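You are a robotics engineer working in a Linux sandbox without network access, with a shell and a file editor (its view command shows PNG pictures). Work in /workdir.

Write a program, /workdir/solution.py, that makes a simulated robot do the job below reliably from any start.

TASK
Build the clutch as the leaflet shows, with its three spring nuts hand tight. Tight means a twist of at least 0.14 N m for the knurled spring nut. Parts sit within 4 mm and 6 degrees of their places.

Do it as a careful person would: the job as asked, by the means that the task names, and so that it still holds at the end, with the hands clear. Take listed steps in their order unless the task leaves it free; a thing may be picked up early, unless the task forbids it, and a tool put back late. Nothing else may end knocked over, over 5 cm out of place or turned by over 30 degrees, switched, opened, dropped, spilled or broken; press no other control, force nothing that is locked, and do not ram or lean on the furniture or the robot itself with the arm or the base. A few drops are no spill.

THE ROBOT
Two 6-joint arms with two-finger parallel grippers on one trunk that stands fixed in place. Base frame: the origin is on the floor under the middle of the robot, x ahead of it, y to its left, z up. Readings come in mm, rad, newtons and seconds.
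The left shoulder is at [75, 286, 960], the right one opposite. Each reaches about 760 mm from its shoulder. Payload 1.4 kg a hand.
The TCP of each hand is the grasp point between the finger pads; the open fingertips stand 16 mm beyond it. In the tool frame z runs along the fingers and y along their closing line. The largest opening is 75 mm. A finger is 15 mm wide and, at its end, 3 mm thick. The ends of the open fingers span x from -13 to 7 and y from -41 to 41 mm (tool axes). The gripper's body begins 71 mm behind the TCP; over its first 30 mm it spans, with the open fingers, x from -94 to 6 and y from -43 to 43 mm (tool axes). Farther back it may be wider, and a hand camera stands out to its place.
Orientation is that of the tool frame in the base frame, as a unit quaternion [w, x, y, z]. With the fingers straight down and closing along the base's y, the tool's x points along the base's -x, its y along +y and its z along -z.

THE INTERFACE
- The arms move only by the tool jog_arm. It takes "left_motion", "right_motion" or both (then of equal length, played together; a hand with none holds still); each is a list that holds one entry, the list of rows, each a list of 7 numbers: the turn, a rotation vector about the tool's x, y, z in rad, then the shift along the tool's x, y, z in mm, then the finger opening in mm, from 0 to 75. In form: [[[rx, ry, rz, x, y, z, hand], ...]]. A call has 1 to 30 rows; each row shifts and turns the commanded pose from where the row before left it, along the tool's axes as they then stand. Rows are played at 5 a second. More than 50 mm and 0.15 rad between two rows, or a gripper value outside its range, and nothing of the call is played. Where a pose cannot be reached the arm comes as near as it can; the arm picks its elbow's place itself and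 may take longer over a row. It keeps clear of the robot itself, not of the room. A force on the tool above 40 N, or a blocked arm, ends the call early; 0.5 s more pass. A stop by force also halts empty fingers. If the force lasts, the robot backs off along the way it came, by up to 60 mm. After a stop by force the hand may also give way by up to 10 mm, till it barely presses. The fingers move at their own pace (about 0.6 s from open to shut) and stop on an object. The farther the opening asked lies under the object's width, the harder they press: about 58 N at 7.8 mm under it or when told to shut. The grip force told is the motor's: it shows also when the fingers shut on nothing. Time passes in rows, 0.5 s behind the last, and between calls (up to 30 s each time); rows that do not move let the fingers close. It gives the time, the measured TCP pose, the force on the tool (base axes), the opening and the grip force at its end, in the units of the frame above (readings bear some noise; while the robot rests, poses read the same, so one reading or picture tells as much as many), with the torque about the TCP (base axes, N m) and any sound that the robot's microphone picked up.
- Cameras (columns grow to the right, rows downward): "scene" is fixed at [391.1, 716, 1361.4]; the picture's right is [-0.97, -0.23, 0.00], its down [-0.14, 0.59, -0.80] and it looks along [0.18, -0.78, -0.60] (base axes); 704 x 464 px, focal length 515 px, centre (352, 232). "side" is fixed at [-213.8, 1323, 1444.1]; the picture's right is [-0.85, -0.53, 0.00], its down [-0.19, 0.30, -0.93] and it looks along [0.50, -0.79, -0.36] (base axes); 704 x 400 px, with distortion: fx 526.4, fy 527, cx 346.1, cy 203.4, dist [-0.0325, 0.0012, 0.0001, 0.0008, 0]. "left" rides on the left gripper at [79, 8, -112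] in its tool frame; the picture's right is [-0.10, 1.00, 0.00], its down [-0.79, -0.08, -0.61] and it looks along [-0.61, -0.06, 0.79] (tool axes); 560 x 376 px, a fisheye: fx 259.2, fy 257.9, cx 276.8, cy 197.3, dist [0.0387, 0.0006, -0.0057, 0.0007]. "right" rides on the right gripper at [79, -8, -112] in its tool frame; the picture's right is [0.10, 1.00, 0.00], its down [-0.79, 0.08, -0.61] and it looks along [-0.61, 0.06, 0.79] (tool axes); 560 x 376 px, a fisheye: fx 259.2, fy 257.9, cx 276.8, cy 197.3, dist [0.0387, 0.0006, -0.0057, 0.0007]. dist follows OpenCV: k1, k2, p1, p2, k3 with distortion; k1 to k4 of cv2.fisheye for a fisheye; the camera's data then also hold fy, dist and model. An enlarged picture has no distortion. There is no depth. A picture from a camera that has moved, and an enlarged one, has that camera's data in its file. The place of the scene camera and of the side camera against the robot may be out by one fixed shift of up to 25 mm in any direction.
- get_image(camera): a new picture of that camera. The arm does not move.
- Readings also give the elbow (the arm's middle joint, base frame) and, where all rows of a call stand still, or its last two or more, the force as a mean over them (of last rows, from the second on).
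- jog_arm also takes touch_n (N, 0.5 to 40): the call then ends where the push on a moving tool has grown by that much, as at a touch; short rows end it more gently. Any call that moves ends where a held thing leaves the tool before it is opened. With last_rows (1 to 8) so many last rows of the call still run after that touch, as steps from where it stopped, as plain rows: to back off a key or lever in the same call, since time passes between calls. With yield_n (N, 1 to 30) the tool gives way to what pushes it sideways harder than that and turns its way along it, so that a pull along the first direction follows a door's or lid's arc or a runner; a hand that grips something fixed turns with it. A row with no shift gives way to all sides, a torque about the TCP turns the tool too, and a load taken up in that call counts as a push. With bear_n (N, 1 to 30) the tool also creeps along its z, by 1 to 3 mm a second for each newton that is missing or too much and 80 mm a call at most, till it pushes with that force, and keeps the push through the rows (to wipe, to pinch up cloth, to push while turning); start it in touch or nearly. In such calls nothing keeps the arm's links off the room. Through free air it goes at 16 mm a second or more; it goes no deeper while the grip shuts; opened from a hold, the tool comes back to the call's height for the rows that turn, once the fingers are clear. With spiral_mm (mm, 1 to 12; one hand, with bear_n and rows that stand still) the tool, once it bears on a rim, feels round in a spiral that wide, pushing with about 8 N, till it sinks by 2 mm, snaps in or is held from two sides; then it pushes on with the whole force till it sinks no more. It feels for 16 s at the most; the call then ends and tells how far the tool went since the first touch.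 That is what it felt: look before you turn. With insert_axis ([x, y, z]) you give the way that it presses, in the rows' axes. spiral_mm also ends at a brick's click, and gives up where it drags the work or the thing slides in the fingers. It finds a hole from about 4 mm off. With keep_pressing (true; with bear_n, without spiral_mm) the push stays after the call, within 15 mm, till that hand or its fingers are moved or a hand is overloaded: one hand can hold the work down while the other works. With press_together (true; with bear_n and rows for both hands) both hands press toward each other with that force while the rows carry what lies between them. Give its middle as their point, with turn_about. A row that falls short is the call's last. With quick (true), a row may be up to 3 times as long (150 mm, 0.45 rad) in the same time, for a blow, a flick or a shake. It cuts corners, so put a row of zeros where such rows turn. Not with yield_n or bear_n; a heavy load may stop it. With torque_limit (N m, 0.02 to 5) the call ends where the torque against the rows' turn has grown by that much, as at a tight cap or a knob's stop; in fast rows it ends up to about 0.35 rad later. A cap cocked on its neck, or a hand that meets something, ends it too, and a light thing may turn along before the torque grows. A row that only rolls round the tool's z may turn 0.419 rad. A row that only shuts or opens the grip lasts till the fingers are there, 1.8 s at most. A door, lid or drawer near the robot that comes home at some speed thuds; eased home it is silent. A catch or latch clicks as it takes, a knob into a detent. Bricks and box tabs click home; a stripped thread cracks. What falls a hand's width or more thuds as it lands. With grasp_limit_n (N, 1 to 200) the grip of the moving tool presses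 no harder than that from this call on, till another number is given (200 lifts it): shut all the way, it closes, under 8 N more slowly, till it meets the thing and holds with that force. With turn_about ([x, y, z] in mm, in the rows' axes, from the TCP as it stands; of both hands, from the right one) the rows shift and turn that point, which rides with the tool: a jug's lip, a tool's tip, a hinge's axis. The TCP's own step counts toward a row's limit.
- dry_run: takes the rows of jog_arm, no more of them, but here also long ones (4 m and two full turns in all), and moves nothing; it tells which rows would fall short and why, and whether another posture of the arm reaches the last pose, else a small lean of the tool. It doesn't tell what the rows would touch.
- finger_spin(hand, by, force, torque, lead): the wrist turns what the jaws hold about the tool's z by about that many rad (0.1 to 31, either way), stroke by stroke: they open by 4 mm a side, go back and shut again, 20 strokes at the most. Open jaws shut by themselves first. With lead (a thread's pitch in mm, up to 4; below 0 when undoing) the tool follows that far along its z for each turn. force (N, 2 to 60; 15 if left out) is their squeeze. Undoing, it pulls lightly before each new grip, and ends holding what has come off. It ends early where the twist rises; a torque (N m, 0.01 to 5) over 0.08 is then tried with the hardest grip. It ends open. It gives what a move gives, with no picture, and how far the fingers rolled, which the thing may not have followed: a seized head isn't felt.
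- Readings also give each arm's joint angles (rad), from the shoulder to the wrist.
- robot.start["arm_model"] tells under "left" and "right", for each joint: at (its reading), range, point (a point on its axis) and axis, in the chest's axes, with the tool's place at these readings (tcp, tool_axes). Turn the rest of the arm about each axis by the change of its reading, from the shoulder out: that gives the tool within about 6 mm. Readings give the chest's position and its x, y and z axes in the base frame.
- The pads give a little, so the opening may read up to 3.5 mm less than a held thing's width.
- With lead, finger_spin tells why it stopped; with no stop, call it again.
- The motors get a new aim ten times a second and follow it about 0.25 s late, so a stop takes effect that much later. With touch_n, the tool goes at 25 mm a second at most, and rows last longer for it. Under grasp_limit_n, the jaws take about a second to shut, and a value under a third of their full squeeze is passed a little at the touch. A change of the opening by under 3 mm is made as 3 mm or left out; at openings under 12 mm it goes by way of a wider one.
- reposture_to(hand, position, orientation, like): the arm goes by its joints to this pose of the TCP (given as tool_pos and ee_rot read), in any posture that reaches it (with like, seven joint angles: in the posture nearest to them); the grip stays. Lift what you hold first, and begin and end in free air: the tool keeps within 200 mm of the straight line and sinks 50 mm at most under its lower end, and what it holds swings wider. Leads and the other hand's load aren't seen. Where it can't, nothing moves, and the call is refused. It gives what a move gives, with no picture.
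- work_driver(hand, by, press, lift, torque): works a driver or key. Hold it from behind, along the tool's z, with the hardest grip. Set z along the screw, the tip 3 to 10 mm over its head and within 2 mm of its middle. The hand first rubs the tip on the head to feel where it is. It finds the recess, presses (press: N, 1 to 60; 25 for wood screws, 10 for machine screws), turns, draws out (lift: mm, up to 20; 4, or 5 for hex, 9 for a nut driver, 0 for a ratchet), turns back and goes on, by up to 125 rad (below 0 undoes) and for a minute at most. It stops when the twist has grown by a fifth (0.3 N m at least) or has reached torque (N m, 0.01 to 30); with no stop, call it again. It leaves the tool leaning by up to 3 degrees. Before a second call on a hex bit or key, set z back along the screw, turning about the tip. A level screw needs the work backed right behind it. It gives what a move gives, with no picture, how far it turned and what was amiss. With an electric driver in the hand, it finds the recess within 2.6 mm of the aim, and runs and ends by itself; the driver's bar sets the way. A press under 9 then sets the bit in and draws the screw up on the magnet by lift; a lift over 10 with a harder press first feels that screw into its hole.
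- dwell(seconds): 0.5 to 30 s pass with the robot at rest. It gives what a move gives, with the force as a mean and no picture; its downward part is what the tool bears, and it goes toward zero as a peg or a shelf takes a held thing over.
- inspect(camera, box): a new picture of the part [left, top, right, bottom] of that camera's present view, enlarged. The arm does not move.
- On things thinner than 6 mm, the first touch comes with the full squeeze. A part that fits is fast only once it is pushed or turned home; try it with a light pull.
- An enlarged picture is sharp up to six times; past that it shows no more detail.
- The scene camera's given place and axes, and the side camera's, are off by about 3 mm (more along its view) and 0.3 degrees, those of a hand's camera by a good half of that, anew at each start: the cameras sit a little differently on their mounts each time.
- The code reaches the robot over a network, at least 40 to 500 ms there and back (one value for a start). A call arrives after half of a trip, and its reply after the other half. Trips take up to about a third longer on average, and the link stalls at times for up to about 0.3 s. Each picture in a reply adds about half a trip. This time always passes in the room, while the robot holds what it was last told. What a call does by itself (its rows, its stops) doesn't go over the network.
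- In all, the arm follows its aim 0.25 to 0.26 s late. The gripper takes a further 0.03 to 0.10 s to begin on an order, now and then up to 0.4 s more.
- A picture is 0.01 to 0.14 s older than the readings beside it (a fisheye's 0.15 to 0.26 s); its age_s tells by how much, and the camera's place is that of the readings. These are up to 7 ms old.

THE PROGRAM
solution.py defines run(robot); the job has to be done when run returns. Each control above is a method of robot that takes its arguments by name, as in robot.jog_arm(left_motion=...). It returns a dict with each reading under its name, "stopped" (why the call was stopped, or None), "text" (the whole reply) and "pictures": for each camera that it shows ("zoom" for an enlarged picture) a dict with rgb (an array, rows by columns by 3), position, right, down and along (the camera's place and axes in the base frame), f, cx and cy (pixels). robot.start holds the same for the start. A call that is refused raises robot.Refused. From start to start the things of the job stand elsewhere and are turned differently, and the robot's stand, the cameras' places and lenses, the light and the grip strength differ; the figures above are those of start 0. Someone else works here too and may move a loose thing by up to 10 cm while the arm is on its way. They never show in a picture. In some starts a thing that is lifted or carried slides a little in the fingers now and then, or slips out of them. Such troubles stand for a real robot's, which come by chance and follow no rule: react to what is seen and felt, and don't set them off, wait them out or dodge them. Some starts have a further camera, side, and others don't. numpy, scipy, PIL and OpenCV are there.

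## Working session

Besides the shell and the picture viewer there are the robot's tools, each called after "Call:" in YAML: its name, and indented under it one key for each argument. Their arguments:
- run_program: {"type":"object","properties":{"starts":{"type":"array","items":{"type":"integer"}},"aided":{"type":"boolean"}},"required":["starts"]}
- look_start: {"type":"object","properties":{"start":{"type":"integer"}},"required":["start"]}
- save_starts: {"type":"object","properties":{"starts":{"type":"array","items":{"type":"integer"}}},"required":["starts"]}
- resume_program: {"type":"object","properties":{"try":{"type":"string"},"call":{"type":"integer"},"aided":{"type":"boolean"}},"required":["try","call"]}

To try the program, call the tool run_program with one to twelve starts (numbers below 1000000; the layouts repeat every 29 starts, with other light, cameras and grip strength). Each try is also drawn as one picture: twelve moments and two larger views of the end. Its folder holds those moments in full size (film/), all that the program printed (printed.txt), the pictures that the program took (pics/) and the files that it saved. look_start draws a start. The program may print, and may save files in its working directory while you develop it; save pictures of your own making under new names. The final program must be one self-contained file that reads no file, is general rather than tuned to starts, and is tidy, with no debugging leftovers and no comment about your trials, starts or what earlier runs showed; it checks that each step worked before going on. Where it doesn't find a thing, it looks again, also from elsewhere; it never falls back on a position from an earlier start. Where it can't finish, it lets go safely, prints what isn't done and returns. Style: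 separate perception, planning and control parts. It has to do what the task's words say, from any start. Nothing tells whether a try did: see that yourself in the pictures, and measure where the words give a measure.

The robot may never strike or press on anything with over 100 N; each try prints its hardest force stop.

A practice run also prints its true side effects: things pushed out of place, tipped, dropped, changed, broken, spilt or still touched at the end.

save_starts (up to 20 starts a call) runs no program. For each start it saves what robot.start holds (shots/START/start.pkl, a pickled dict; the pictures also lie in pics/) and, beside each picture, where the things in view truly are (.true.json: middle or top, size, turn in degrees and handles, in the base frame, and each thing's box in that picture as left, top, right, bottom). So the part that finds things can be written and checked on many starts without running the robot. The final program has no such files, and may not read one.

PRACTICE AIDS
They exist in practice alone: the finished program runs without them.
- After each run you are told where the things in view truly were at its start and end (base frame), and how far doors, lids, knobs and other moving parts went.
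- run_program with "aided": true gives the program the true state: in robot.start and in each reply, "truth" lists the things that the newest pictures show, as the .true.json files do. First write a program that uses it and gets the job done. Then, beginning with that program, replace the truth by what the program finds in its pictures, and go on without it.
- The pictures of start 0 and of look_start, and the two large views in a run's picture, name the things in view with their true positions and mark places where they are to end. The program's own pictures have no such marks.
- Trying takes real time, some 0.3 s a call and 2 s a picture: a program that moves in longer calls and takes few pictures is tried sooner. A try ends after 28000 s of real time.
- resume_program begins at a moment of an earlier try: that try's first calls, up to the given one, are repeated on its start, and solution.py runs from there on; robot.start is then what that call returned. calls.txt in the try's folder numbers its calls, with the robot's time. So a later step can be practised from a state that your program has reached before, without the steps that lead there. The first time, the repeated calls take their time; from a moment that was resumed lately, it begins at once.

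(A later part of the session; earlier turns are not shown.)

```bash
cd /workdir && cat src/f_plan.py
```

```text
from e_world import *


# ======================================================================================
# PLANNING 1: where to look from
# ======================================================================================
CLEAR_Z = TABLE_Z + 125.0
ARMS_APART = 150.0


def tool_axes(azimuth, pitch):
    """Fingers that lean from straight down by pitch toward the azimuth, and close level."""
    return rot_z(azimuth) @ rot([0, -pitch, 0]) @ np.diag([-1.0, 1.0, -1.0])


def frames(p, R):
    T = np.zeros(np.broadcast_shapes(np.shape(p)[:-1], np.shape(R)[:-2]) + (4, 4))
    T[..., :3, :3], T[..., :3, 3], T[..., 3, 3] = R, p, 1.0
    return T


def lowest(poses, points):
    """The height of the lowest of some points that ride with each pose."""
    return (poses[..., 2, :3] @ points.T).min(-1) + poses[..., 2, 3]


def apart(first, second):
    return float(np.linalg.norm(first[:, None] - second, axis=2).min())


def sightline(bearing, elevation):
    return np.cos(elevation) * heading(bearing) + np.sin(elevation) * UP


def viewpoint(arm, target, radius, wished, distance, avoided=None):
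    """A tool pose above the work whose camera sees a disc from near a wished direction and distance."""
    turns = np.array([tool_axes(arm.azimuth_of(target) + a, p)
                      for a in rad(np.arange(-100, 101, 10)) for p in rad(np.arange(-32, 41, 8))])
    least = max(np.arctan(radius / distance), rad(10))
    rays = unit([(-np.tan(least + more), np.tan(aside), 1.0) for more in rad([0, 6, 12]) for aside in rad([0, -18, 18])])
    turn, ray, factor = (a.ravel() for a in np.meshgrid(range(len(turns)), range(len(rays)), [1, 1.12, 1.25, 1.45]))
    R, ray = turns[turn], rays[ray]
    poses = frames(target - np.einsum("nij,nj->ni", R, arm.mount[:3, 3] + distance * factor[:, None] * ray), R)
    q, margin = arm.postures(poses)
    cost = (np.arccos(np.clip(-np.einsum("nij,nj->ni", R, ray) @ wished, -1, 1)) + np.log(factor)
            + np.maximum(0.3 - margin, 0) + 0.2 * np.abs(ray[:, 1]) + 0.6 * np.abs(ray[:, 0] + 0.25)
            + 0.05 * np.abs(q[:, 5]) + 0.03 * np.abs(q - arm.q).max(1))
    usable = np.flatnonzero((margin > 0.12) & (lowest(poses, arm.outline) > CLEAR_Z))
    for i in usable[np.argsort(cost[usable])]:
        if avoided is None or apart(arm.kinematics.skeleton(q[i]), avoided) > ARMS_APART:
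            return poses[i]
    return None


# ======================================================================================
# PLANNING 2: how to hold a part, and how to get it from where it is to where it goes
# ======================================================================================
Grip = collections.namedtuple("Grip", "pose width cost")
Hold = collections.namedtuple("Hold", "cost tool part opening")
Move = collections.namedtuple("Move", "cost arm width pick place")
NO_HOLD = Hold(np.inf, None, None, None)


def axis_grips(height, pad, width, pitches, azimuths=(0,)):
    """Grips across the axis at a height, with a point of the pads (x, z) there."""
    turns = [tool_axes(rad(a), rad(p)) for a in azimuths for p in pitches]
    return [Grip(frame(height * UP - R @ [pad[0], 0.0, pad[1]], R), width, 0.0) for R in turns]


def ring_grips(radius, width, thickness, azimuth=0.0):
    """Grips across a ring's width; the fingertips bite below it, and the pads' contact is centred on a radius."""
    grips = []
    outline = np.array([(FINGER_BACK, 0, FINGER_END), (FINGER_FRONT, 0, FINGER_END), (-26.0, 0, -10.8), (7.5, 0, -10.8)])
    for side, pitch, (bite, risk) in itertools.product((-1, 1), range(5, 61, 5), ((5.5, 0.0), (4.0, 0.6))):
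        ahead, _, up = (outline @ tool_axes(0.0, rad(pitch)).T).T
        level = up[0] + bite + thickness / 2
        contact = (np.interp(level, up[:3], ahead[:3]) + np.interp(level, up[::3], ahead[::3])) / 2
        facing = azimuth + side * np.pi / 2
        position = polar(radius, azimuth, thickness / 2 - level) - contact * heading(facing)
        grips.append(Grip(frame(position, tool_axes(facing, rad(pitch))), width, risk))
    return grips


ANY_PITCH = range(-180, 180, 5)
GRIPS = {FRICTION: ring_grips(49.7, 13.5, 3.0, rad(22.5)),
         STEEL: ring_grips(49.2, 13.0, 2.0),
         PRESSURE: axis_grips(22.0, (2.5, 12.0), 15.5, range(0, 66, 5), range(0, 120, 10)),
         LIFTER: axis_grips(17.0, (2.0, 10.5), 15.5, ANY_PITCH),
         CUP: axis_grips(21.3, (1.5, 9.0), 25.0, range(-115, 116, 5)) + axis_grips(8.0, (2.5, 12.0), 21.0, range(120, 241, 5)),
         SPRING: axis_grips(25.0, (2.5, 12.0), 15.5, range(-90, 91, 5)),
         NUT: axis_grips(9.0, (2.5, 12.0), 18.3, range(-90, 91, 5)) + axis_grips(4.1, (2.5, 12.0), 18.3, range(95, 266, 5))}
HIGHEST_DROP = {FRICTION: 34.0, STEEL: 32.0, LIFTER: 10.0, PRESSURE: 7.0, CUP: 15.0, SPRING: 14.0, NUT: 0.0}
NUT_OPENING = 28.0
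SAFE_LEAN = {CUP: 18.0, NUT: 30.0, SPRING: 7.0}


class Room:
    """What a hand has to keep clear of near a point."""

    def __init__(self, world, centre, but=None):
        near = [(shape, pose) for shape, pose in world.solids(but) if norm((pose[:3, 3] - centre)[:2]) < 220 + shape.radius]
        self.solids = [(shape, inv(pose), shape.bounds(pose)[:, 2].max(), shape.middle(pose)) for shape, pose in near]
        self.cloud = np.vstack([np.zeros((0, 3))] + [apply(pose, shape.cloud) for shape, pose in near])
        self.back = world.bench()[:, 0].max()

    def clearance(self, tool, opening):
        """The hand's least distance from anything, beyond the berths that its pieces want; 6 mm is plenty."""
        model = hand(round(opening))
        corners, berths = apply(tool, model.corners.reshape(-1, 3)), np.repeat(model.BERTHS, 8)
        low = corners[:, 2] - berths
        least = min(6.0, low.min() - TABLE_Z, self.back - corners[:, 0].max())
        for shape, back, top, middle in self.solids:
            near = (low < top + 6) & (np.linalg.norm(corners - middle, axis=1) < shape.radius + shape.height / 2 + 10)
            if near.any():
                least = min(least, (shape.distance(apply(back, corners[near])) - berths[near]).min())
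        if least < 0:
            return least
        points = apply(inv(tool), self.cloud[self.cloud[:, 2] > low.min() - 6])
        return min(least, model.clearance(points[(points[:, 2] < 22) & (np.abs(points[:, 1]) < 55)]))


def strain(arm, tools):
    """What tool poses cost an arm, which must also be able to rise from them; infinite if out of its reach."""
    bottom = lowest(tools, hand(30).corners.reshape(-1, 3))
    q, margin = arm.postures(tools)
    raised = frames(tools[..., :3, 3] + np.maximum(CLEAR_Z + 20 - bottom, 0)[..., None] * UP, tools[..., :3, :3])
    margin = np.minimum(margin, arm.postures(raised)[1] + 0.03)
    pitch = np.arccos(np.clip(-tools[..., 2, 2], -1, 1))
    cost = 4 * np.maximum(0.25 - margin, 0) + 0.1 * np.abs(q[..., 5]) + 0.5 * np.maximum(pitch - rad(25), 0)
    return np.where((margin > 0.055) & (bottom > TABLE_Z - 35), cost, np.inf)


class Site:
    """The ways for an arm to hold a shape at one pose, with each of some grips.

    The part may be let go up to a drop above the pose, or leaning. The hand also has to clear a sweep about the vertical."""

    def __init__(self, arm, room, shape, pose, grips, spares, drop=0.0, leans=(0.0,), sweep=()):
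        self.room, self.grips, self.spares, self.drop, self.sweep, self.pivot = room, grips, spares, drop, sweep, pose[:3, 3]
        held = np.array([grip.pose for grip in grips])[:, None]
        tools = np.concatenate([self.leaning(pose @ shape.turns @ held, rad(lean), shape.radius) for lean in leans], 1)
        self.tools, self.known = tools, {}
        self.costs = np.max([strain(arm, turned(np.eye(4), a * UP, self.pivot) @ tools) for a in (0.0, *sweep)], 0)
        self.costs += np.repeat(np.abs(leans) / (np.abs(leans).max() + 1e-9), len(shape.turns))

    def leaning(self, tools, angle, radius):
        """Tool poses turned about their closing line through the part's foot, which stays clear of the floor."""
        R = Rotation.from_rotvec(angle * tools[..., :3, 1].reshape(-1, 3)).as_matrix().reshape(tools.shape[:2] + (3, 3))
        return frames(self.pivot + radius * abs(np.sin(angle)) * UP - R @ self.pivot, R) @ tools

    def clearance(self, tool, opening, width):
        least = self.room.clearance(tool, opening)
        others = [turned(tool, a * UP, self.pivot) for a in self.sweep] + [shifted(tool, h * UP) for h in (8, 20)]
        for other, gap in [(tool, width)] + [(other, opening) for other in others]:
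            least = min(least, self.room.clearance(other, gap)) if least > 0 else least
        return least

    def best(self, k):
        """The best hold with grip k."""
        if k not in self.known:
            grip, best, found = self.grips[k], NO_HOLD, 0
            for i in np.argsort(self.costs[k]):
                if self.costs[k, i] >= best.cost or found >= 6:
                    break
                hold = min((self.fitted(grip, self.tools[k, i], self.costs[k, i], spare) for spare in self.spares),
                           key=lambda other: other.cost)
                best, found = min(best, hold, key=lambda other: other.cost), found + (hold is not NO_HOLD)
            self.known[k] = best
        return self.known[k]

    def fitted(self, grip, tool, cost, spare):
        """A hold at the height, up to the allowed drop, that best trades the drop against the hand's room."""
        best, rise, opening = NO_HOLD, 0.0, grip.width + spare
        while True:
            raised = shifted(tool, rise * UP)
            clear = self.clearance(raised, opening, grip.width)
            total = cost + 0.06 * rise + 0.35 * max(2.5 - clear, 0) + 0.08 * (max(self.spares) - spare)
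            if clear > 0.3 and total < best.cost:
                best = Hold(total, raised, raised @ inv(grip.pose), opening)
            if clear > 2.3 or rise >= self.drop:
                return best
            rise = min(rise + max(2.0 - clear, 0.8), self.drop)


class Planner:
    def __init__(self, arms, world):
        self.arms, self.world = list(arms), world

    def pick_site(self, arm, thing, pose):
        room = Room(self.world, pose[:3, 3], but=thing)
        return Site(arm, room, thing.shape, pose, GRIPS[thing.shape], (13.0, 8.0))

    def seat_site(self, arm, thing, seat, grips):
        pose, shape = self.world.basket @ seat, thing.shape
        return Site(arm, Room(self.world, pose[:3, 3], but=thing), shape, pose, grips, (7.0,), HIGHEST_DROP[shape],
                    sweep=rad([-20.0, -40.0]) if shape is NUT else ())

    def rest_site(self, arm, thing, pose, grips):
        lean = SAFE_LEAN.get(thing.shape, 0.0) * (tilt_of(pose) < 0.1)
        return Site(arm, Room(self.world, pose[:3, 3], but=thing), thing.shape, pose, grips, (8.0,), 3.0,
                    lean * np.array([0, -0.5, 0.5, -1, 1]) if lean else (0.0,))

    @staticmethod
    def link(arm, source, target):
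        """The best move between two sites, or None."""
        own = np.array([grip.cost for grip in source.grips])
        bounds, best, found = own + source.costs.min(1) + target.costs.min(1), None, 0
        for k in np.argsort(bounds):
            if bounds[k] >= (best.cost if best else np.inf) or found >= 8:
                break
            if source.best(k) is not NO_HOLD and target.best(k) is not NO_HOLD:
                cost, found = own[k] + source.best(k).cost + target.best(k).cost, found + 1
                if not best or cost < best.cost:
                    best = Move(cost, arm, source.grips[k].width, source.best(k), target.best(k))
        return best

    def picks(self, thing, pose):
        sites = [(arm, self.pick_site(arm, thing, way)) for arm in self.arms for way in thing.shape.ways_up(pose)]
        return [(arm, site) for arm, site in sites if np.isfinite(site.costs).any()]

    def cheapest(self, picks, target):
        """The best move from any of some pick sites to the site that a function gives for an arm."""
        targets = {arm: target(arm) for arm in {arm for arm, _ in picks}}
        moves = (self.link(arm, site, targets[arm]) for arm, site in picks)
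        return min(filter(None, moves), key=lambda move: move.cost, default=None)

    def to_seat(self, thing, picks, seat):
        return self.cheapest(picks, lambda arm: self.seat_site(arm, thing, seat, GRIPS[thing.shape]))

    def to_rest(self, thing, picks, pose):
        return self.cheapest(picks, lambda arm: self.rest_site(arm, thing, pose, GRIPS[thing.shape]))

    def free_spots(self, thing):
        """Places to put a thing down: a plate on free rails, a small part on flat ground near either arm or both."""
        world, others = self.world, self.world.solids(but=thing)
        if thing.shape in PLATES:
            return sorted(world.rests(but=thing), key=lambda rest: norm(rest - thing.middle))
        trays = [(shape, pose) for shape, pose in others if isinstance(shape, Tray)]
        grid = list(itertools.product(range(-165, 126, 12), range(-165, 166, 12), [0]))
        points = np.vstack([apply(pose, grid) for _, pose in trays])
        points[:, 2] = world.floor(points)
        cloud = np.vstack([apply(pose, shape.cloud) for shape, pose in others])
        room = cKDTree(cloud[:, :2]).query(points[:, :2])[0]
        points, room = points[(room > 19) & (points[:, 2] < TRAY_Z + 1)], room[(room > 19) & (points[:, 2] < TRAY_Z + 1)]
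        reach = np.array([np.linalg.norm((points - arm.kinematics.base)[:, :2], axis=1) for arm in self.arms])
        own = np.argmin([norm((thing.middle - arm.kinematics.base)[:2]) for arm in self.arms])
        spots = []
        for cost, count in ((np.abs(reach[own] - 400), 3), (reach.max(0), 2), (np.abs(reach[1 - own] - 400), 1)):
            cost = cost - 3 * np.minimum(room, 35)
            for _ in range(count):
                spots.append(points[cost.argmin()])
                cost = cost + 1000 * (np.linalg.norm(points - spots[-1], axis=1) < 45)
        return spots

    def standing(self, thing):
        return [frame(spot) for spot in self.free_spots(thing)]

    def lying(self, thing):
        """Poses in which a small part would lie on the free spots, the ones across the arms' reach first."""
        shape, poses = thing.shape, []
        for aside, spot in itertools.product(rad([90, -90, 60, -60, 120, -120, 30, -30, 150, -150, 0, 180]), self.free_spots(thing)[:2]):
            arm = min(self.arms, key=lambda arm: norm((spot - arm.kinematics.base)[:2]))
            pose = frame(R=rot_z(arm.azimuth_of(spot) + aside) @ rot([0, rad(LYING[shape]), 0]))
            poses.append(shifted(pose, spot - [*shape.middle(pose)[:2], lowest(pose, shape.cloud)]))
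        return poses

    def next_move(self, thing, seat):
        """The move that seats a thing, or else one that puts it down in a better way; and that resting pose."""
        picks = self.picks(thing, thing.pose)
        direct = self.to_seat(thing, picks, seat)
        if direct or not picks:
            return direct, None
        handy = [pose for pose in self.standing(thing) if self.to_seat(thing, self.picks(thing, pose), seat)]
        for pose in handy:
            move = self.to_rest(thing, picks, pose)
            if move:
                return move, pose
        fallback = None, None
        for pose in self.lying(thing) if thing.shape in LYING else []:
            move = self.to_rest(thing, picks, pose)
            if move:
                later = self.picks(thing, pose)
                if any(self.to_rest(thing, later, upright) for upright in handy[:3]):
                    return move, pose
                fallback = fallback if fallback[0] else (move, pose)
        return fallback

    def placing(self, arm, thing, width, seat=None, rest=None):
        """The best hold for letting go of the held thing, as it now sits in the hand, at a seat or a resting pose."""
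        grips = [Grip(inv(self.world.estimator.local("part")), width, 0.0)]
        site = self.seat_site(arm, thing, seat, grips) if rest is None else self.rest_site(arm, thing, rest, grips)
        return None if site.best(0) is NO_HOLD else site.best(0)

    def dumping(self, arm, thing, lean):
        """A free spot, and the tool pose that brings whatever the hand holds down to the ground there."""
        held = thing.shape.middle(self.world.estimator.local("part"))
        for spot, pitch in itertools.product(self.free_spots(thing), rad([15, 30, 45, 0])):
            R = rot(lean * heading(arm.azimuth_of(spot))) @ tool_axes(arm.azimuth_of(spot), pitch)
            tool = frame(spot - [*(R @ held)[:2], lowest(frame(R=R), arm.outline) - 2.0], R)
            if np.isfinite(strain(arm, tool)) and Room(self.world, spot, but=thing).clearance(tool, arm.gap + 15) > 0:
                return spot, tool
        return None, None

    def seat(self, shape):
        """Where the next part of a shape goes, in the basket's frame; a nut is first set on its stud's end."""
        built = self.world.built
        stack = FLOOR + sum(other.height for other, _ in built if other in (FRICTION, STEEL))
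        if shape in PLATES or shape is LIFTER:
            return frame((FLOOR if shape is LIFTER else stack) * UP)
        plate = next(pose for other, pose in built if other is PRESSURE)
        stud = next(stud for stud in STUDS if all(other is not shape or norm(pose[:2, 3] - stud[:2]) > 10 for other, pose in built))
        guides = [pose[:3, 3] for other, pose in built if other is CUP] if shape is SPRING else apply(plate, STUDS)
        guide = min(guides, key=lambda point: norm((point - stud)[:2]))
        share, height = {CUP: (0.6, CUP_SEAT), SPRING: (1.0, CUP_SEAT + 1.5), NUT: (0.0, NUT_START)}[shape]
        return frame([*(stud + share * (guide - stud))[:2], height])

    def strokes(self, nut, widest=rad(90)):
        """The arm, its grip at the start of a clockwise stroke and the angle of the stroke that turns a nut best."""
        pose = frame([*nut.pose[:2, 3], TABLE_Z + NUT_SEAT])
        room, step, best = Room(self.world, pose[:3, 3], but=nut), rad(5), (-np.inf, None, None, 0.0)
        for arm, pitch in itertools.product(self.arms, range(5, 71, 5)):
            azimuths = deg(arm.azimuth_of(pose[:3, 3])) + np.arange(70, -71, -5)
            grips = np.array([grip.pose for grip in axis_grips(7.5, (1.5, 10.0), 18.3, [pitch], azimuths)])
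            costs, run = strain(arm, pose @ grips), []
            for i in range(len(grips)):
                free = costs[i] < 1.1 and room.clearance(pose @ grips[i], NUT_OPENING) > 2.0
                run = (run + [i])[-int(widest / step) - 1:] if free else []
                worth = step * len(run) - 0.5 * costs[run].max(initial=0.0)
                if len(run) > 4 and worth > best[0]:
                    best = worth, arm, grips[run[0]], step * (len(run) - 1)
        return best[1:]
```

```bash
cd /workdir && W=200 ./S runs/026_start120 3 5 | grep -v ' q 0\.\|lower\|lined' | head -30; W=200 ./S runs/026_start126 0 5 | grep 'MOVE\|TROUBLE\|CHECK'; cat runs/026_start120/printed.txt | cut -c1-300 | head
```

```text
 234 c175 CHECKPOINT 3
 238 c179 MOVE steel plate [667.7 237.5 758. ] tilt 0.0 yaw 7.3 left cost 2.53 pitch 50 rest False
 251 c188   TRUTH before grip (array([ 0. , -0.6, -0. ]), 'tilt', 0, 'believed 0', 'z', [758.0, 760.0], 'yaw', -89.0)
 253 c189 grip 11.80 expected 13.00
 256 c191 in hand [ 1.3 -1.2 -0.9] [-0.7  0.  -0.9]
 256 c191 placing [ 0.  -0.  73.8] tilt 0.0 yaw 120.0 pitch 50 cost 1.66
 274 c209 release [ 0.3 -0.5 72.9] tilt 0.1 yaw 120.5
 282 c215 seated ['#115', '#116'] 0.71(50,t0) 0.38(63,t2) 0.38(56,t10) 0.37(56,t9) 0.40(56,t8) 0.36(59,t8) 0.35(57,t6) 0.37(57,t9) [ 0.4 -0.4 50.2] tilt 0.3 yaw 121.0
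 282 c216   TRUTH seated (array([-0., -0.,  0.]), 'tilt', 0, 'believed 0', 'z', [790.0, 792.0], 'yaw', -57.0)
 282 c216 CHECKPOINT 4
 285 c219 TROUBLE the friction plate cannot be gripped
 288 c222 TROUBLE the friction plate cannot be gripped
 291 c225 TROUBLE the friction plate cannot be gripped
 293 c228 TROUBLE the friction plate cannot be gripped
 296 c231 TROUBLE the friction plate cannot be gripped
 298 c234 TROUBLE the friction plate cannot be gripped
 301 c237 TROUBLE the friction plate cannot be gripped
 303 c240 TROUBLE the friction plate cannot be gripped
 306 c243 TROUBLE the friction plate cannot be gripped
 308 c246 TROUBLE the friction plate cannot be gripped
 311 c249 TROUBLE the friction plate cannot be gripped
 314 c252 TROUBLE the friction plate cannot be gripped
 314 c252 GAVE UP the friction plate could not be fitted
 322 c254 END cpu 52.68 rss 207
  91 c58 CHECKPOINT 0
  96 c61 MOVE friction plate [660.9 284.2 758. ] tilt 0.0 yaw -2.1 left cost 3.73 pitch 55 rest False
 152 c106 CHECKPOINT 1
 158 c109 MOVE steel plate [510.4 288.8 758. ] tilt 0.0 yaw 4.1 left cost 2.26 pitch 45 rest False
 216 c157 CHECKPOINT 2
 224 c160 MOVE friction plate [505.3 139.1 758. ] tilt 0.0 yaw -1.9 left cost 2.95 pitch 45 rest False
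 269 c196 CHECKPOINT 3
 272 c199 MOVE steel plate [655.7 134.5 758. ] tilt 0.0 yaw 4.2 left cost 2.26 pitch 50 rest False
 325 c246 CHECKPOINT 4
 329 c249 TROUBLE the friction plate cannot be gripped
 332 c252 TROUBLE the friction plate cannot be gripped
 335 c255 TROUBLE the friction plate cannot be gripped
 337 c258 TROUBLE the friction plate cannot be gripped
 340 c261 MOVE friction plate [ 658.5 -243.3  758. ] tilt 0.0 yaw -0.1 right cost 3.62 pitch 45 rest False
Not done, as the friction plate could not be fitted. Not fitted: 1 x friction plate, 1 x clutch lifter, 1 x pressure plate, 3 x spring cup, 3 x clutch spring, 3 x knurled spring nut
```

```bash
cd /workdir && cat src/b_shapes.py
```

```text
from a_geom import *


# ======================================================================================
# PART MODELS: edges to look for and solids that hide them; z is up from the underside
# ======================================================================================
TABLE_Z = 740.0
TRAY_Z = TABLE_Z + 9.0
FLOOR, HUB_TOP, WALL_TOP, BOSS_TOP, STUD_TOP = 42.0, 63.7, 65.7, 55.2, 91.5
CUP_SEAT, NUT_START, NUT_SEAT = 48.5, 88.2, 82.0
STUD_CIRCLE = 24.0
STUD_ANGLES = rad(np.array([90.0, 210.0, 330.0]))


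def polar(r, a, z=0.0):
    return np.array([r * np.cos(a), r * np.sin(a), z])


STUDS = np.array([polar(STUD_CIRCLE, a) for a in STUD_ANGLES])


class Shape:
    """Crease edges (point, tangent, two face normals), upright cylinders, and solid tubes and boxes.

    It looks the same after a turn by its period about z; a round shape has the period 0."""

    def __init__(self, name, height, radius, period=0.0):
        self.name, self.height, self.radius, self.period = name, height, radius, period
        self.creases = np.zeros((0, 4, 3))
        self.coarse = np.zeros(0, bool)
        self.cylinders, self.solids, self.boxes, self.false_turns = [], [], [], []

    def crease(self, points, tangent, first, second, coarse=True):
        rows = np.stack([np.broadcast_to(v, points.shape) for v in (points, tangent, first, second)], 1)
        self.creases = np.vstack([self.creases, rows])
        self.coarse = np.r_[self.coarse, np.full(len(rows), coarse)]

    def line(self, a, b, first, second, n, coarse=True):
        a, b = np.asarray(a, float), np.asarray(b, float)
        self.crease(a + (b - a) * ((np.arange(n) + 0.5) / n)[:, None], unit(b - a), first, second, coarse)

    def arc(self, r, z, outward, upward, n, span=(0.0, 2 * np.pi), centre=(0.0, 0.0, 0.0)):
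        a = span[0] + (span[1] - span[0]) * (np.arange(n) + 0.5) / n
        radial = np.c_[np.cos(a), np.sin(a), 0 * a]
        self.crease(radial * r + z * UP + centre, np.cross(UP, radial), radial * outward, UP * upward)

    def teeth(self, count, radii, widths, phase, z, outward):
        pitch = 2 * np.pi / count
        outline = [(radii[0], -widths[0] / 2), (radii[1], -widths[1] / 2), (radii[1], widths[1] / 2),
                   (radii[0], widths[0] / 2), (radii[0], 1 - widths[0] / 2)]
        for i in range(count):
            corners = [polar(r, phase + (i + part) * pitch, z) for r, part in outline]
            for a, b in zip(corners, corners[1:]):
                self.line(a, b, outward * np.cross(unit(b - a), UP), UP, 1, coarse=False)

    def cylinder(self, r, z0, z1, n, centre=(0.0, 0.0, 0.0)):
        self.cylinders.append((np.asarray(centre), r, z0 + (z1 - z0) * (np.arange(n) + 0.5) / n))

    def solid(self, r0, r1, z0, z1, centre=(0.0, 0.0, 0.0), keep=None):
        self.solids.append((np.asarray(centre), r0, r1, z0, z1, keep))

    def box(self, centre, half_x, half_y, z0, z1, spacing):
        middle, half = np.array([*centre, (z0 + z1) / 2]), np.array([half_x, half_y, (z1 - z0) / 2])
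        self.boxes.append((middle, half))
        corners = middle + half * [(1, -1, 1), (1, 1, 1), (-1, 1, 1), (-1, -1, 1)]
        for a, b in zip(corners, np.roll(corners, -1, 0)):
            self.line(a, b, np.cross(unit(b - a), UP), UP, int(np.ceil(norm(b - a) / spacing)))

    def edges(self, eye):
        """Points, tangents and the coarse flag of the edges that face an eye in the shape's frame."""
        toward = unit(eye - self.creases[:, 0])
        facing = np.einsum("nk,nfk->nf", toward, self.creases[:, 2:]).max(1) > 0.08
        points, tangents, coarse = [self.creases[facing, 0]], [self.creases[facing, 1]], [self.coarse[facing]]
        for centre, r, heights in self.cylinders:
            away = (eye - centre)[:2]
            if norm(away) > 1.5 * r:
                for side in (-1, 1):
                    a = np.arctan2(away[1], away[0]) + side * np.arccos(r / norm(away))
                    points.append(centre + polar(r, a) + heights[:, None] * UP)
                    tangents.append(np.tile(UP, (len(heights), 1)))
                    coarse.append(np.ones(len(heights), bool))
        return np.vstack(points), np.vstack(tangents), np.concatenate(coarse)

    def contains(self, points, margin=0.0):
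        """Which points lie in the solids, grown by a margin."""
        inside = np.zeros(points.shape[:-1], bool)
        near = (points[..., 2] > -margin) & (points[..., 2] < self.height + margin)
        near &= np.hypot(points[..., 0], points[..., 1]) < self.radius + margin
        points = points[near]
        hit = np.zeros(len(points), bool)
        for centre, r0, r1, z0, z1, keep in self.solids:
            r = np.hypot(points[:, 0] - centre[0], points[:, 1] - centre[1])
            k = (points[:, 2] > z0 - margin) & (points[:, 2] < z1 + margin) & (r < r1 + margin)
            if r0:
                k &= r > r0 - margin
            if keep:
                k[k] = keep(points[k], margin)
            hit |= k
        for middle, half in self.boxes:
            hit |= (np.abs(points - middle) < half + margin).all(1)
        inside[near] = hit
        return inside

    def distance(self, points):
        """How far points lie outside the solids; slots, small holes and the room under a plate count as filled."""
        out = np.full(len(points), np.inf)
        for centre, r0, r1, z0, z1, _ in self.solids:
            r = np.hypot(points[:, 0] - centre[0], points[:, 1] - centre[1])
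            aside = np.maximum(r - r1, r0 - r) if r0 > 20 else r - r1
            below = z0 - points[:, 2] if r1 < 20 else -np.inf
            out = np.minimum(out, np.maximum(aside, np.maximum(points[:, 2] - z1, below)))
        for middle, half in self.boxes:
            out = np.minimum(out, (np.abs(points - middle) - half).max(1))
        return out

    def cloud(self):
        """Points on the rims and sides of the solids."""
        points = []
        for centre, r0, r1, z0, z1, _ in self.solids:
            levels = np.linspace(z1, z0, 2 + int((z1 - z0) / 4)) if r1 < 20 else [z1] if z0 else [z1, z0]
            for r, z in itertools.product([r0, r1] if r0 > 20 else [r1], levels):
                a = np.linspace(0, 2 * np.pi, 5 + int(1.6 * r), endpoint=False)
                points.append(centre + np.c_[r * np.cos(a), r * np.sin(a), z + 0 * a])
        for middle, half in self.boxes:
            corners = middle + half * [(1, -1, 1), (1, 1, 1), (-1, 1, 1), (-1, -1, 1)]
            for a, b in zip(corners, np.roll(corners, -1, 0)):
                points.append(np.linspace(a, b, int(norm(b - a) / 4) + 1, endpoint=False))
        return np.vstack(points)

    def pieces(self):
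        """Sets of points whose convex hulls make up the boxes and solids."""
        pieces = [middle + half * list(itertools.product((-1, 1), repeat=3)) for middle, half in self.boxes]
        angles = np.arange(25) * np.pi / 12
        for centre, r0, r1, z0, z1, _ in self.solids:
            hollow = r0 > 20
            for span in zip(angles, angles[1:]) if hollow else [angles]:
                pieces.append(centre + [polar(r, a, z) for r in (r0 * hollow, r1) for a in span for z in (z0, z1)])
        return pieces

    def turns(self):
        """The turns about z that leave the shape as it is, in steps of 10 degrees for a round one."""
        return np.array([frame(R=rot_z(a)) for a in np.arange(0, 2 * np.pi - 1e-6, self.period or rad(10))])

    def ways_up(self, pose):
        """The poses, either end up, that are the same as this one."""
        return [pose]

    def lookalikes(self, pose):
        """Nearby poses that a fit could mistake for this one."""
        return [pose @ frame(R=rot_z(a)) for a in self.false_turns]

    def flipped(self, pose):
        return pose @ turned(np.eye(4), [np.pi, 0, 0], self.height / 2 * UP)

    def untwisted(self, pose, like):
        """A pose of a round shape, with the spin about its axis taken from another pose."""
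        return pose if self.period else frame(pose[:3, 3], rot(swing(like[:3, 2], pose[:3, 2])) @ like[:3, :3])

    def middle(self, pose):
        return apply(pose, [0.0, 0.0, self.height / 2])

    def bounds(self, pose):
        """Points on the two end rims of the cylinder that holds the shape."""
        return apply(pose, [polar(self.radius, a, z) for a in np.arange(16) * np.pi / 8 for z in (0.0, self.height)])

    def hides(self, points, eye):
        """Which points (in the shape's frame) it hides from an eye."""
        rays = unit(eye - points)
        middle = np.array([0.0, 0.0, self.height / 2]) - points
        along = (middle * rays).sum(1)
        half = self.radius ** 2 + self.height ** 2 / 4 - (middle * middle).sum(1) + along ** 2
        crossing = np.flatnonzero((half > 0) & (along + np.sqrt(np.abs(half)) > 1))
        hidden = np.zeros(len(points), bool)
        if len(crossing):
            half, along = np.sqrt(half[crossing]), along[crossing]
            first, last = np.maximum(along - half, 0.7), along + half
            steps = np.linspace(0, 1, 70 if self.radius > 30 else 30) ** 1.4
            t = first[:, None] + (last - first)[:, None] * steps
            hidden[crossing] = self.contains(points[crossing, None] + rays[crossing, None] * t[..., None], -0.25).any(1)
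        return hidden


def on_sector(count, half_width, wanted):
    """A test for points within (or outside) evenly spaced radial strips."""
    def keep(points, margin):
        aside = np.abs(wrap(np.arctan2(points[:, 1], points[:, 0]), 2 * np.pi / count)) * 60.0
        return aside < half_width + margin if wanted else aside > half_width - margin
    return keep


def basket_shape():
    s = Shape("clutch basket", STUD_TOP, 114.0, 2 * np.pi)
    s.box((0, 0), 80, 80, 0, 13, 4.4)
    s.teeth(54, (67.17, 71.8), (0.6, 0.4), rad(1.667), 35.8, 1)
    slot = 7.755 / 60
    for i in range(8):
        span = (i * np.pi / 4 + slot, (i + 1) * np.pi / 4 - slot)
        s.arc(62.35, WALL_TOP, 1, 1, 12, span)
        s.arc(58.58, WALL_TOP, -1, 1, 12, span)
        for a, side in zip(span, (-1, 1)):
            face = side * np.cross(UP, heading(a))
            s.line(polar(62.35, a, FLOOR), polar(62.35, a, WALL_TOP), heading(a), face, 8)
            s.line(polar(58.58, a, FLOOR), polar(58.58, a, WALL_TOP), -heading(a), face, 8)
            s.line(polar(58.58, a, WALL_TOP), polar(62.35, a, WALL_TOP), face, UP, 2)
    s.teeth(30, (39.86, 41.25), (0.7, 0.29), 0.0, HUB_TOP, 1)
    s.arc(36.5, HUB_TOP, -1, 1, 70)
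    s.arc(36.5, FLOOR, -1, 1, 50)
    s.arc(8.95, BOSS_TOP, 1, 1, 24)
    s.arc(4.31, BOSS_TOP, -1, 1, 16)
    s.arc(8.95, FLOOR, 1, 1, 24)
    s.cylinder(8.95, FLOOR, BOSS_TOP, 5)
    for stud in STUDS * 1.004:
        s.cylinder(2.7, FLOOR, 79.0, 12, stud)
        s.cylinder(3.0, 79.0, STUD_TOP - 1, 8, stud)
        s.arc(2.1, STUD_TOP, 1, 1, 8, centre=stud)
        s.solid(0, 2.9, FLOOR, STUD_TOP - 0.3, stud)
    s.solid(0, 69.5, 27, 35.8)
    s.solid(0, 62.35, 13, FLOOR)
    s.solid(58.58, 62.35, FLOOR, WALL_TOP, keep=on_sector(8, 7.755, False))
    s.solid(36.5, 40.2, FLOOR, HUB_TOP)
    s.solid(4.31, 8.95, FLOOR, BOSS_TOP)
    return s


def friction_shape():
    inner, outer, tip, half = 43.1, 56.95, 62.5, 6.34
    s = Shape("friction plate", 3.0, 63.0, rad(45))
    s.arc(inner, 2.5, -1, 1, 60)
    tab = np.arcsin(half / outer)
    for i in range(8):
        R = rot_z(i * np.pi / 4)
        s.arc(outer, 2.5, 1, 1, 8, (i * np.pi / 4 + tab, (i + 1) * np.pi / 4 - tab))
        s.line(R @ [tip, -half, 2.5], R @ [tip, half, 2.5], R[:, 0], UP, 4)
        for side in (-1, 1):
            s.line(R @ [outer, side * half, 2.5], R @ [tip, side * half, 2.5], side * R[:, 1], UP, 3)
    for i in range(24):
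        a = (i + 0.5) * np.pi / 12
        s.arc(55.9, 3.0, 0, 1, 2, (a - 0.111, a + 0.111))
        for side in (-1, 1):
            s.line(polar(44.2, a + side * 0.111, 3), polar(55.9, a + side * 0.111, 3), UP, UP, 3)
    s.false_turns = rad([15, -15])
    s.solid(inner, outer, 0, 2.7)
    s.solid(outer - 1, tip, 0, 2.7, keep=on_sector(8, half, True))
    return s


def steel_shape():
    s = Shape("steel plate", 2.0, 56.0, rad(12))
    s.arc(56.0, 2.0, 1, 1, 120)
    s.teeth(30, (42.78, 41.2), (0.71, 0.37), rad(6.0), 2.0, -1)
    s.coarse |= np.abs((s.creases[:, 1] * unit(s.creases[:, 0])).sum(1)) < 0.3
    s.solid(42.8, 56, 0, 2)
    return s


PLATE_TOP, KNOB_TOP, KNOB_RADIUS = 13.85, 24.8, 7.62


def pressure_shape():
    s = Shape("pressure plate", KNOB_TOP, 56.0, rad(120))
    s.arc(56.1, PLATE_TOP, 1, 1, 100)
    s.arc(56.1, 0.0, 1, -1, 70)
    s.cylinder(56.1, 0.0, PLATE_TOP, 4)
    for hole in STUDS:
        s.arc(11.33, PLATE_TOP, -1, 1, 30, centre=hole)
        s.arc(11.33, PLATE_TOP - 3, -1, -1, 20, centre=hole)
    for i in range(6):
        a, b = rad(30 + 60 * i), rad(90 + 60 * i)
        face = heading((a + b) / 2)
        s.line(polar(KNOB_RADIUS, a, KNOB_TOP), polar(KNOB_RADIUS, b, KNOB_TOP), face, UP, 3)
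        s.line(polar(KNOB_RADIUS, a, PLATE_TOP), polar(KNOB_RADIUS, b, PLATE_TOP), face, face, 3)
        s.line(polar(KNOB_RADIUS, a, PLATE_TOP), polar(KNOB_RADIUS, a, KNOB_TOP), face, heading(a - np.pi / 6), 3)
    s.solid(0, 56, PLATE_TOP - 3, PLATE_TOP,
            keep=lambda p, margin: np.linalg.norm(p[:, None, :2] - STUDS[:, :2], axis=2).min(1) > 11.13 - margin)
    s.solid(43, 55.9, 0, PLATE_TOP - 3)
    s.solid(0, 6.5, PLATE_TOP, KNOB_TOP)
    return s


def turned_shape(name, profile, solids):
    """A round part from its outline (r, z), which runs from the underside outward, up and inward again."""
    profile = np.array(profile, float)
    s = Shape(name, profile[:, 1].max(), profile[:, 0].max())
    for before, (r, z), after in zip(np.roll(profile, 1, 0), profile, np.roll(profile, -1, 0)):
        if r > 0:
            a = np.linspace(0, 2 * np.pi, 36 if r > 6 else 18, endpoint=False)
            radial = np.c_[np.cos(a), np.sin(a), 0 * a]
            faces = [radial * dz - UP * dr for dr, dz in unit([(r, z) - before, after - (r, z)])]
            s.crease(radial * r + z * UP, np.cross(UP, radial), *faces)
            if after[0] == r and after[1] > z:
                s.cylinder(r, z, after[1], 10 if after[1] > z + 3 else 2)
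    for solid in solids:
        s.solid(*solid)
    return s


def lifter_shape():
    stem, head, neck, top, tip, bevel = 3.8, 8.0, 13.3, 20.6, 1.0, 0.8
    return turned_shape("clutch lifter", [(0, 0), (stem - tip, 0), (stem, tip), (stem, neck), (head, neck),
                                          (head, top - bevel), (head - bevel, top), (0, top)],
                        [(0, stem, 0.6, neck), (0, head, neck, top - 0.6)])


def cup_shape():
    body, flange, neck, top, bore, hole, bevel = 10.52, 12.5, 20.5, 22.05, 9.37, 4.17, 0.45
    return turned_shape("spring cup", [(hole, 0), (body - bevel, 0), (body, bevel), (body, neck), (flange, neck),
                                       (flange, top), (bore, top), (bore - 0.5, 1.5), (hole, 1.5)],
                        [(bore, body, 0.3, top), (bore, flange, neck, top), (hole, body, 0.3, 1.5)])


def nut_shape():
    rim, collar, neck, top, hole, sink, bevel, ribs = 9.4, 9.05, 1.53, 13.1, 3.28, 3.77, 0.49, 9.45
    s = turned_shape("knurled spring nut", [(sink, 0), (collar - bevel, 0), (collar, bevel), (collar, neck),
                                            (rim, neck), (rim, top), (hole, top), (hole, 0.4)],
                     [(hole, collar, 0.3, top), (hole, rim, neck, top)])
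    s.cylinders = []
    s.cylinder(ribs, neck, top, 10)
    return s


class Spring(Shape):
    """A right-handed coil whose end turns lie flatter; seen from near its axis it looks like a tube."""

    PITCH = 4.44

    def __init__(self):
        super().__init__("clutch spring", 32.0, 8.0)
        coil, wire, turns, end, rise, low, high = 6.83, 1.13, 7.8, 0.88, 1.32, 1.2, 30.65
        self.coil, self.wire = coil, wire
        self.knots = np.array([0, end, turns - end, turns]), np.array([low, low + rise, high - rise, high])
        t = np.linspace(0.02, turns - 0.02, 150)
        self.core, self.along = self.point(t), unit(self.point(t + 0.01) - self.point(t - 0.01))
        self.solid(coil - wire, coil + wire, 1.0, 31.0)
        self.cylinder(coil + wire, 1.0, 31.0, 10)
        for (z, upward), outward in itertools.product(((1.0, -1), (31.0, 1)), (-1, 1)):
            self.arc(coil + outward * wire, z, outward, upward, 36)

    @staticmethod
    def end_on(eye):
        return abs(unit(eye - 16 * UP)[2]) > np.cos(rad(33))

    def ways_up(self, pose):
        middle_turn = self.knots[0][-1] / 2
        return [pose, pose @ turned(np.eye(4), np.pi * heading(2 * np.pi * middle_turn), 15.93 * UP)]

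    def lookalikes(self, pose):
        return [pose @ frame(self.PITCH * (turns + coils) * UP, rot_z(2 * np.pi * turns))
                for turns in (0, -1 / 3, 1 / 3) for coils in (0, -1, 1) if 0 < abs(turns) + abs(coils) and abs(turns + coils) < 1.2]

    def point(self, t):
        return np.c_[self.coil * np.cos(2 * np.pi * t), self.coil * np.sin(2 * np.pi * t), np.interp(t, *self.knots)]

    def edges(self, eye):
        if self.end_on(eye):
            return super().edges(eye)
        side = self.wire * unit(np.cross(self.along, eye - self.core))
        points = np.vstack([self.core + side, self.core - side])
        return points, np.vstack([self.along] * 2), np.ones(len(points), bool)

    def hides(self, points, eye):
        hidden = super().hides(points, eye)
        if self.end_on(eye):
            return hidden
        hidden |= self.contains(points, 1.0)
        rays, middle = unit(eye - points[hidden]), self.point(np.linspace(0, self.knots[0][-1], 320))
        away = middle - points[hidden, None]
        along = np.einsum("nmk,nk->nm", away, rays)
        hidden[hidden] = (((away * away).sum(2) - along ** 2 < (0.97 * self.wire) ** 2) & (along > 1.5)).any(1)
        return hidden


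class Tray(Shape):
    """A square board with a pair of rails at each rest for a plate, and with pegs (x, y, radius, top)."""

    HALF = 145.0

    def __init__(self, name, period, rests, pegs):
        super().__init__(name, 21.0, 206.0, period)
        self.rests = np.array([(x, y, 18.0) for x, y in rests])
        self.box((0, 0), self.HALF, self.HALF, 0, 9, 4.0)
        for (x, y), side in itertools.product(rests, (-31, 31)):
            self.box((x, y + side), 50, 4, 9, 18, 5.0)
        for x, y, r, top in pegs:
            self.arc(r, top, 1, 1, int(3 * r), centre=(x, y, 0))
            self.cylinder(r, 9, top, 3, (x, y, 0))
            self.solid(0, r, 9, top, (x, y, 0))

    def hides(self, points, eye):
        return np.zeros(len(points), bool)


PLATE_TRAY = Tray("plate tray", np.pi, list(itertools.product((-75, 75), (-75, 75))), [])
PARTS_TRAY = Tray("parts tray", 2 * np.pi, [(75, 75), (75, -75)],
                  [(x, y, 2.5, 17) for x in (-115, -75, -35) for y in (100, 40, -20)] + [(-75, -105, 9.5, 20)])
BASKET, FRICTION, STEEL, PRESSURE = basket_shape(), friction_shape(), steel_shape(), pressure_shape()
LIFTER, CUP, SPRING, NUT = lifter_shape(), cup_shape(), Spring(), nut_shape()
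LEAFLET = [FRICTION, STEEL, FRICTION, STEEL, FRICTION, LIFTER, PRESSURE, *[CUP] * 3, *[SPRING] * 3, *[NUT] * 3]
KINDS = list(dict.fromkeys(LEAFLET))
PLATES = (FRICTION, PRESSURE, STEEL)

FINGER_END, FINGER_BACK, FINGER_FRONT = 15.5, 7.3, -3.2
PAD = np.array([2.0, 0.0, 11.0])


class Hand:
    """The gripper at one opening, in the tool's frame, as convex pieces that each want some berth."""

    # A piece has two cross sections: z, x from and to, y from and to (for a finger: beyond its inner face).
    TIP = ((FINGER_END, FINGER_FRONT, FINGER_BACK, 0.0, 2.9), (-10.8, -26.0, 7.5, 0.0, 7.6))
    ROOT = ((-10.8, -26.0, 7.5, 0.3, 7.6), (-62.0, -85.0, 8.0, 2.5, 28.0))
    BODY = (((-60.0, -99.0, 10.0, -44.0, 44.0), (-95.0, -95.0, 10.0, -44.0, 44.0)),
            ((-95.0, -76.0, -12.0, -32.0, 32.0), (-215.0, -76.0, -12.0, -32.0, 32.0)))
    CAMERA = (((-104.0, 66.0, 89.0, -28.0, 28.0), (-124.0, 66.0, 102.5, -28.0, 28.0)),
              ((-112.0, -12.0, 70.0, -14.0, 14.0), (-130.0, -12.0, 70.0, -14.0, 14.0)))
    BERTHS = np.array([0.0, 0.0, 1.0, 1.0, 4.0, 4.0, 4.0, 4.0])

    def __init__(self, gap):
        self.gap = gap
        pieces = [self.piece(sections, side, gap / 2) for sections in (self.TIP, self.ROOT) for side in (-1, 1)]
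        pieces += [self.piece(sections) for sections in self.BODY + self.CAMERA]
        self.planes = np.array([self.faces(*piece) for piece in pieces])
        self.corners = np.array([[(x, y, z) for z, *sides in piece for x in sides[:2] for y in sides[2:]]
                                 for piece in pieces])

    @staticmethod
    def piece(sections, side=1, aside=0.0):
        return np.array([[z, x0, x1, *sorted(side * (np.array([y0, y1]) + aside))] for z, x0, x1, y0, y1 in sections])

    @staticmethod
    def faces(low, high):
        """The outward normals and offsets of a piece's six faces."""
        slope = (high[1:] - low[1:]) / (high[0] - low[0])
        normals = np.array([[0, 0, 1], [0, 0, -1], [-1, 0, slope[0]], [1, 0, -slope[1]], [0, -1, slope[2]],
                            [0, 1, -slope[3]]])
        limits = np.r_[low[0], -high[0], (low[1:] - slope * low[0]) * [-1, 1, -1, 1]]
        return np.c_[normals, limits] / np.linalg.norm(normals, axis=1)[:, None]

    def hides(self, points, eye):
        hidden = np.zeros(len(points), bool)
        for planes in self.planes[:6]:
            outside, rate = points @ planes[:, :3].T - planes[:, 3] - 1.0, (eye - points) @ planes[:, :3].T
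            crossing = -outside / np.where(np.abs(rate) < 1e-9, 1e-9, rate)
            hidden |= np.where(rate < 0, crossing, 0).max(1) < np.where(rate >= 0, crossing, 1).min(1)
        return hidden

    def clearance(self, points):
        """How far the nearest of some points stays outside the pieces' berths."""
        planes = self.planes.reshape(-1, 4)
        outside = (planes[:, :3] @ points.T - planes[:, 3:]).reshape(len(self.planes), 6, -1).max(1)
        return float((outside - self.BERTHS[:, None]).min(initial=np.inf))


@functools.lru_cache(maxsize=None)
def hand(gap):
    return Hand(gap)


class Fingers(Shape):
    """The edges of the fingers at one opening, as a thing to be fitted."""

    CORNERS = np.array([(6.94, 2.78, 16.51), (7.04, 7.6, -10.79), (7.49, 17.3, -35.0), (7.25, 0.04, 15.15),
                        (-3.18, 0.03, 15.36), (-15.99, -0.05, 0.0), (-34.67, 1.31, -20.0)])
    EDGES = ((0, 1, 14), (1, 2, 20), (3, 0, 3), (3, 4, 6), (4, 5, 10), (5, 6, 12))

    def __init__(self, gap):
        super().__init__("fingers", 0.0, 0.0)
        self.gap = gap

    def edges(self, eye):
        points, tangents = [], []
        for side, (a, b, n) in itertools.product((-1, 1), self.EDGES):
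            if b < 4 or self.gap / 2 - side * eye[1] > 10:
                first, last = (self.CORNERS[[a, b]] + [0, self.gap / 2, 0]) * [1, side, 1]
                points.append(first + (last - first) * np.linspace(0.1, 0.9, n)[:, None])
                tangents.append(np.tile(unit(last - first), (n, 1)))
        return np.vstack(points), np.vstack(tangents), np.ones(sum(map(len, points)), bool)

    def hides(self, points, eye):
        return np.zeros(len(points), bool)
```

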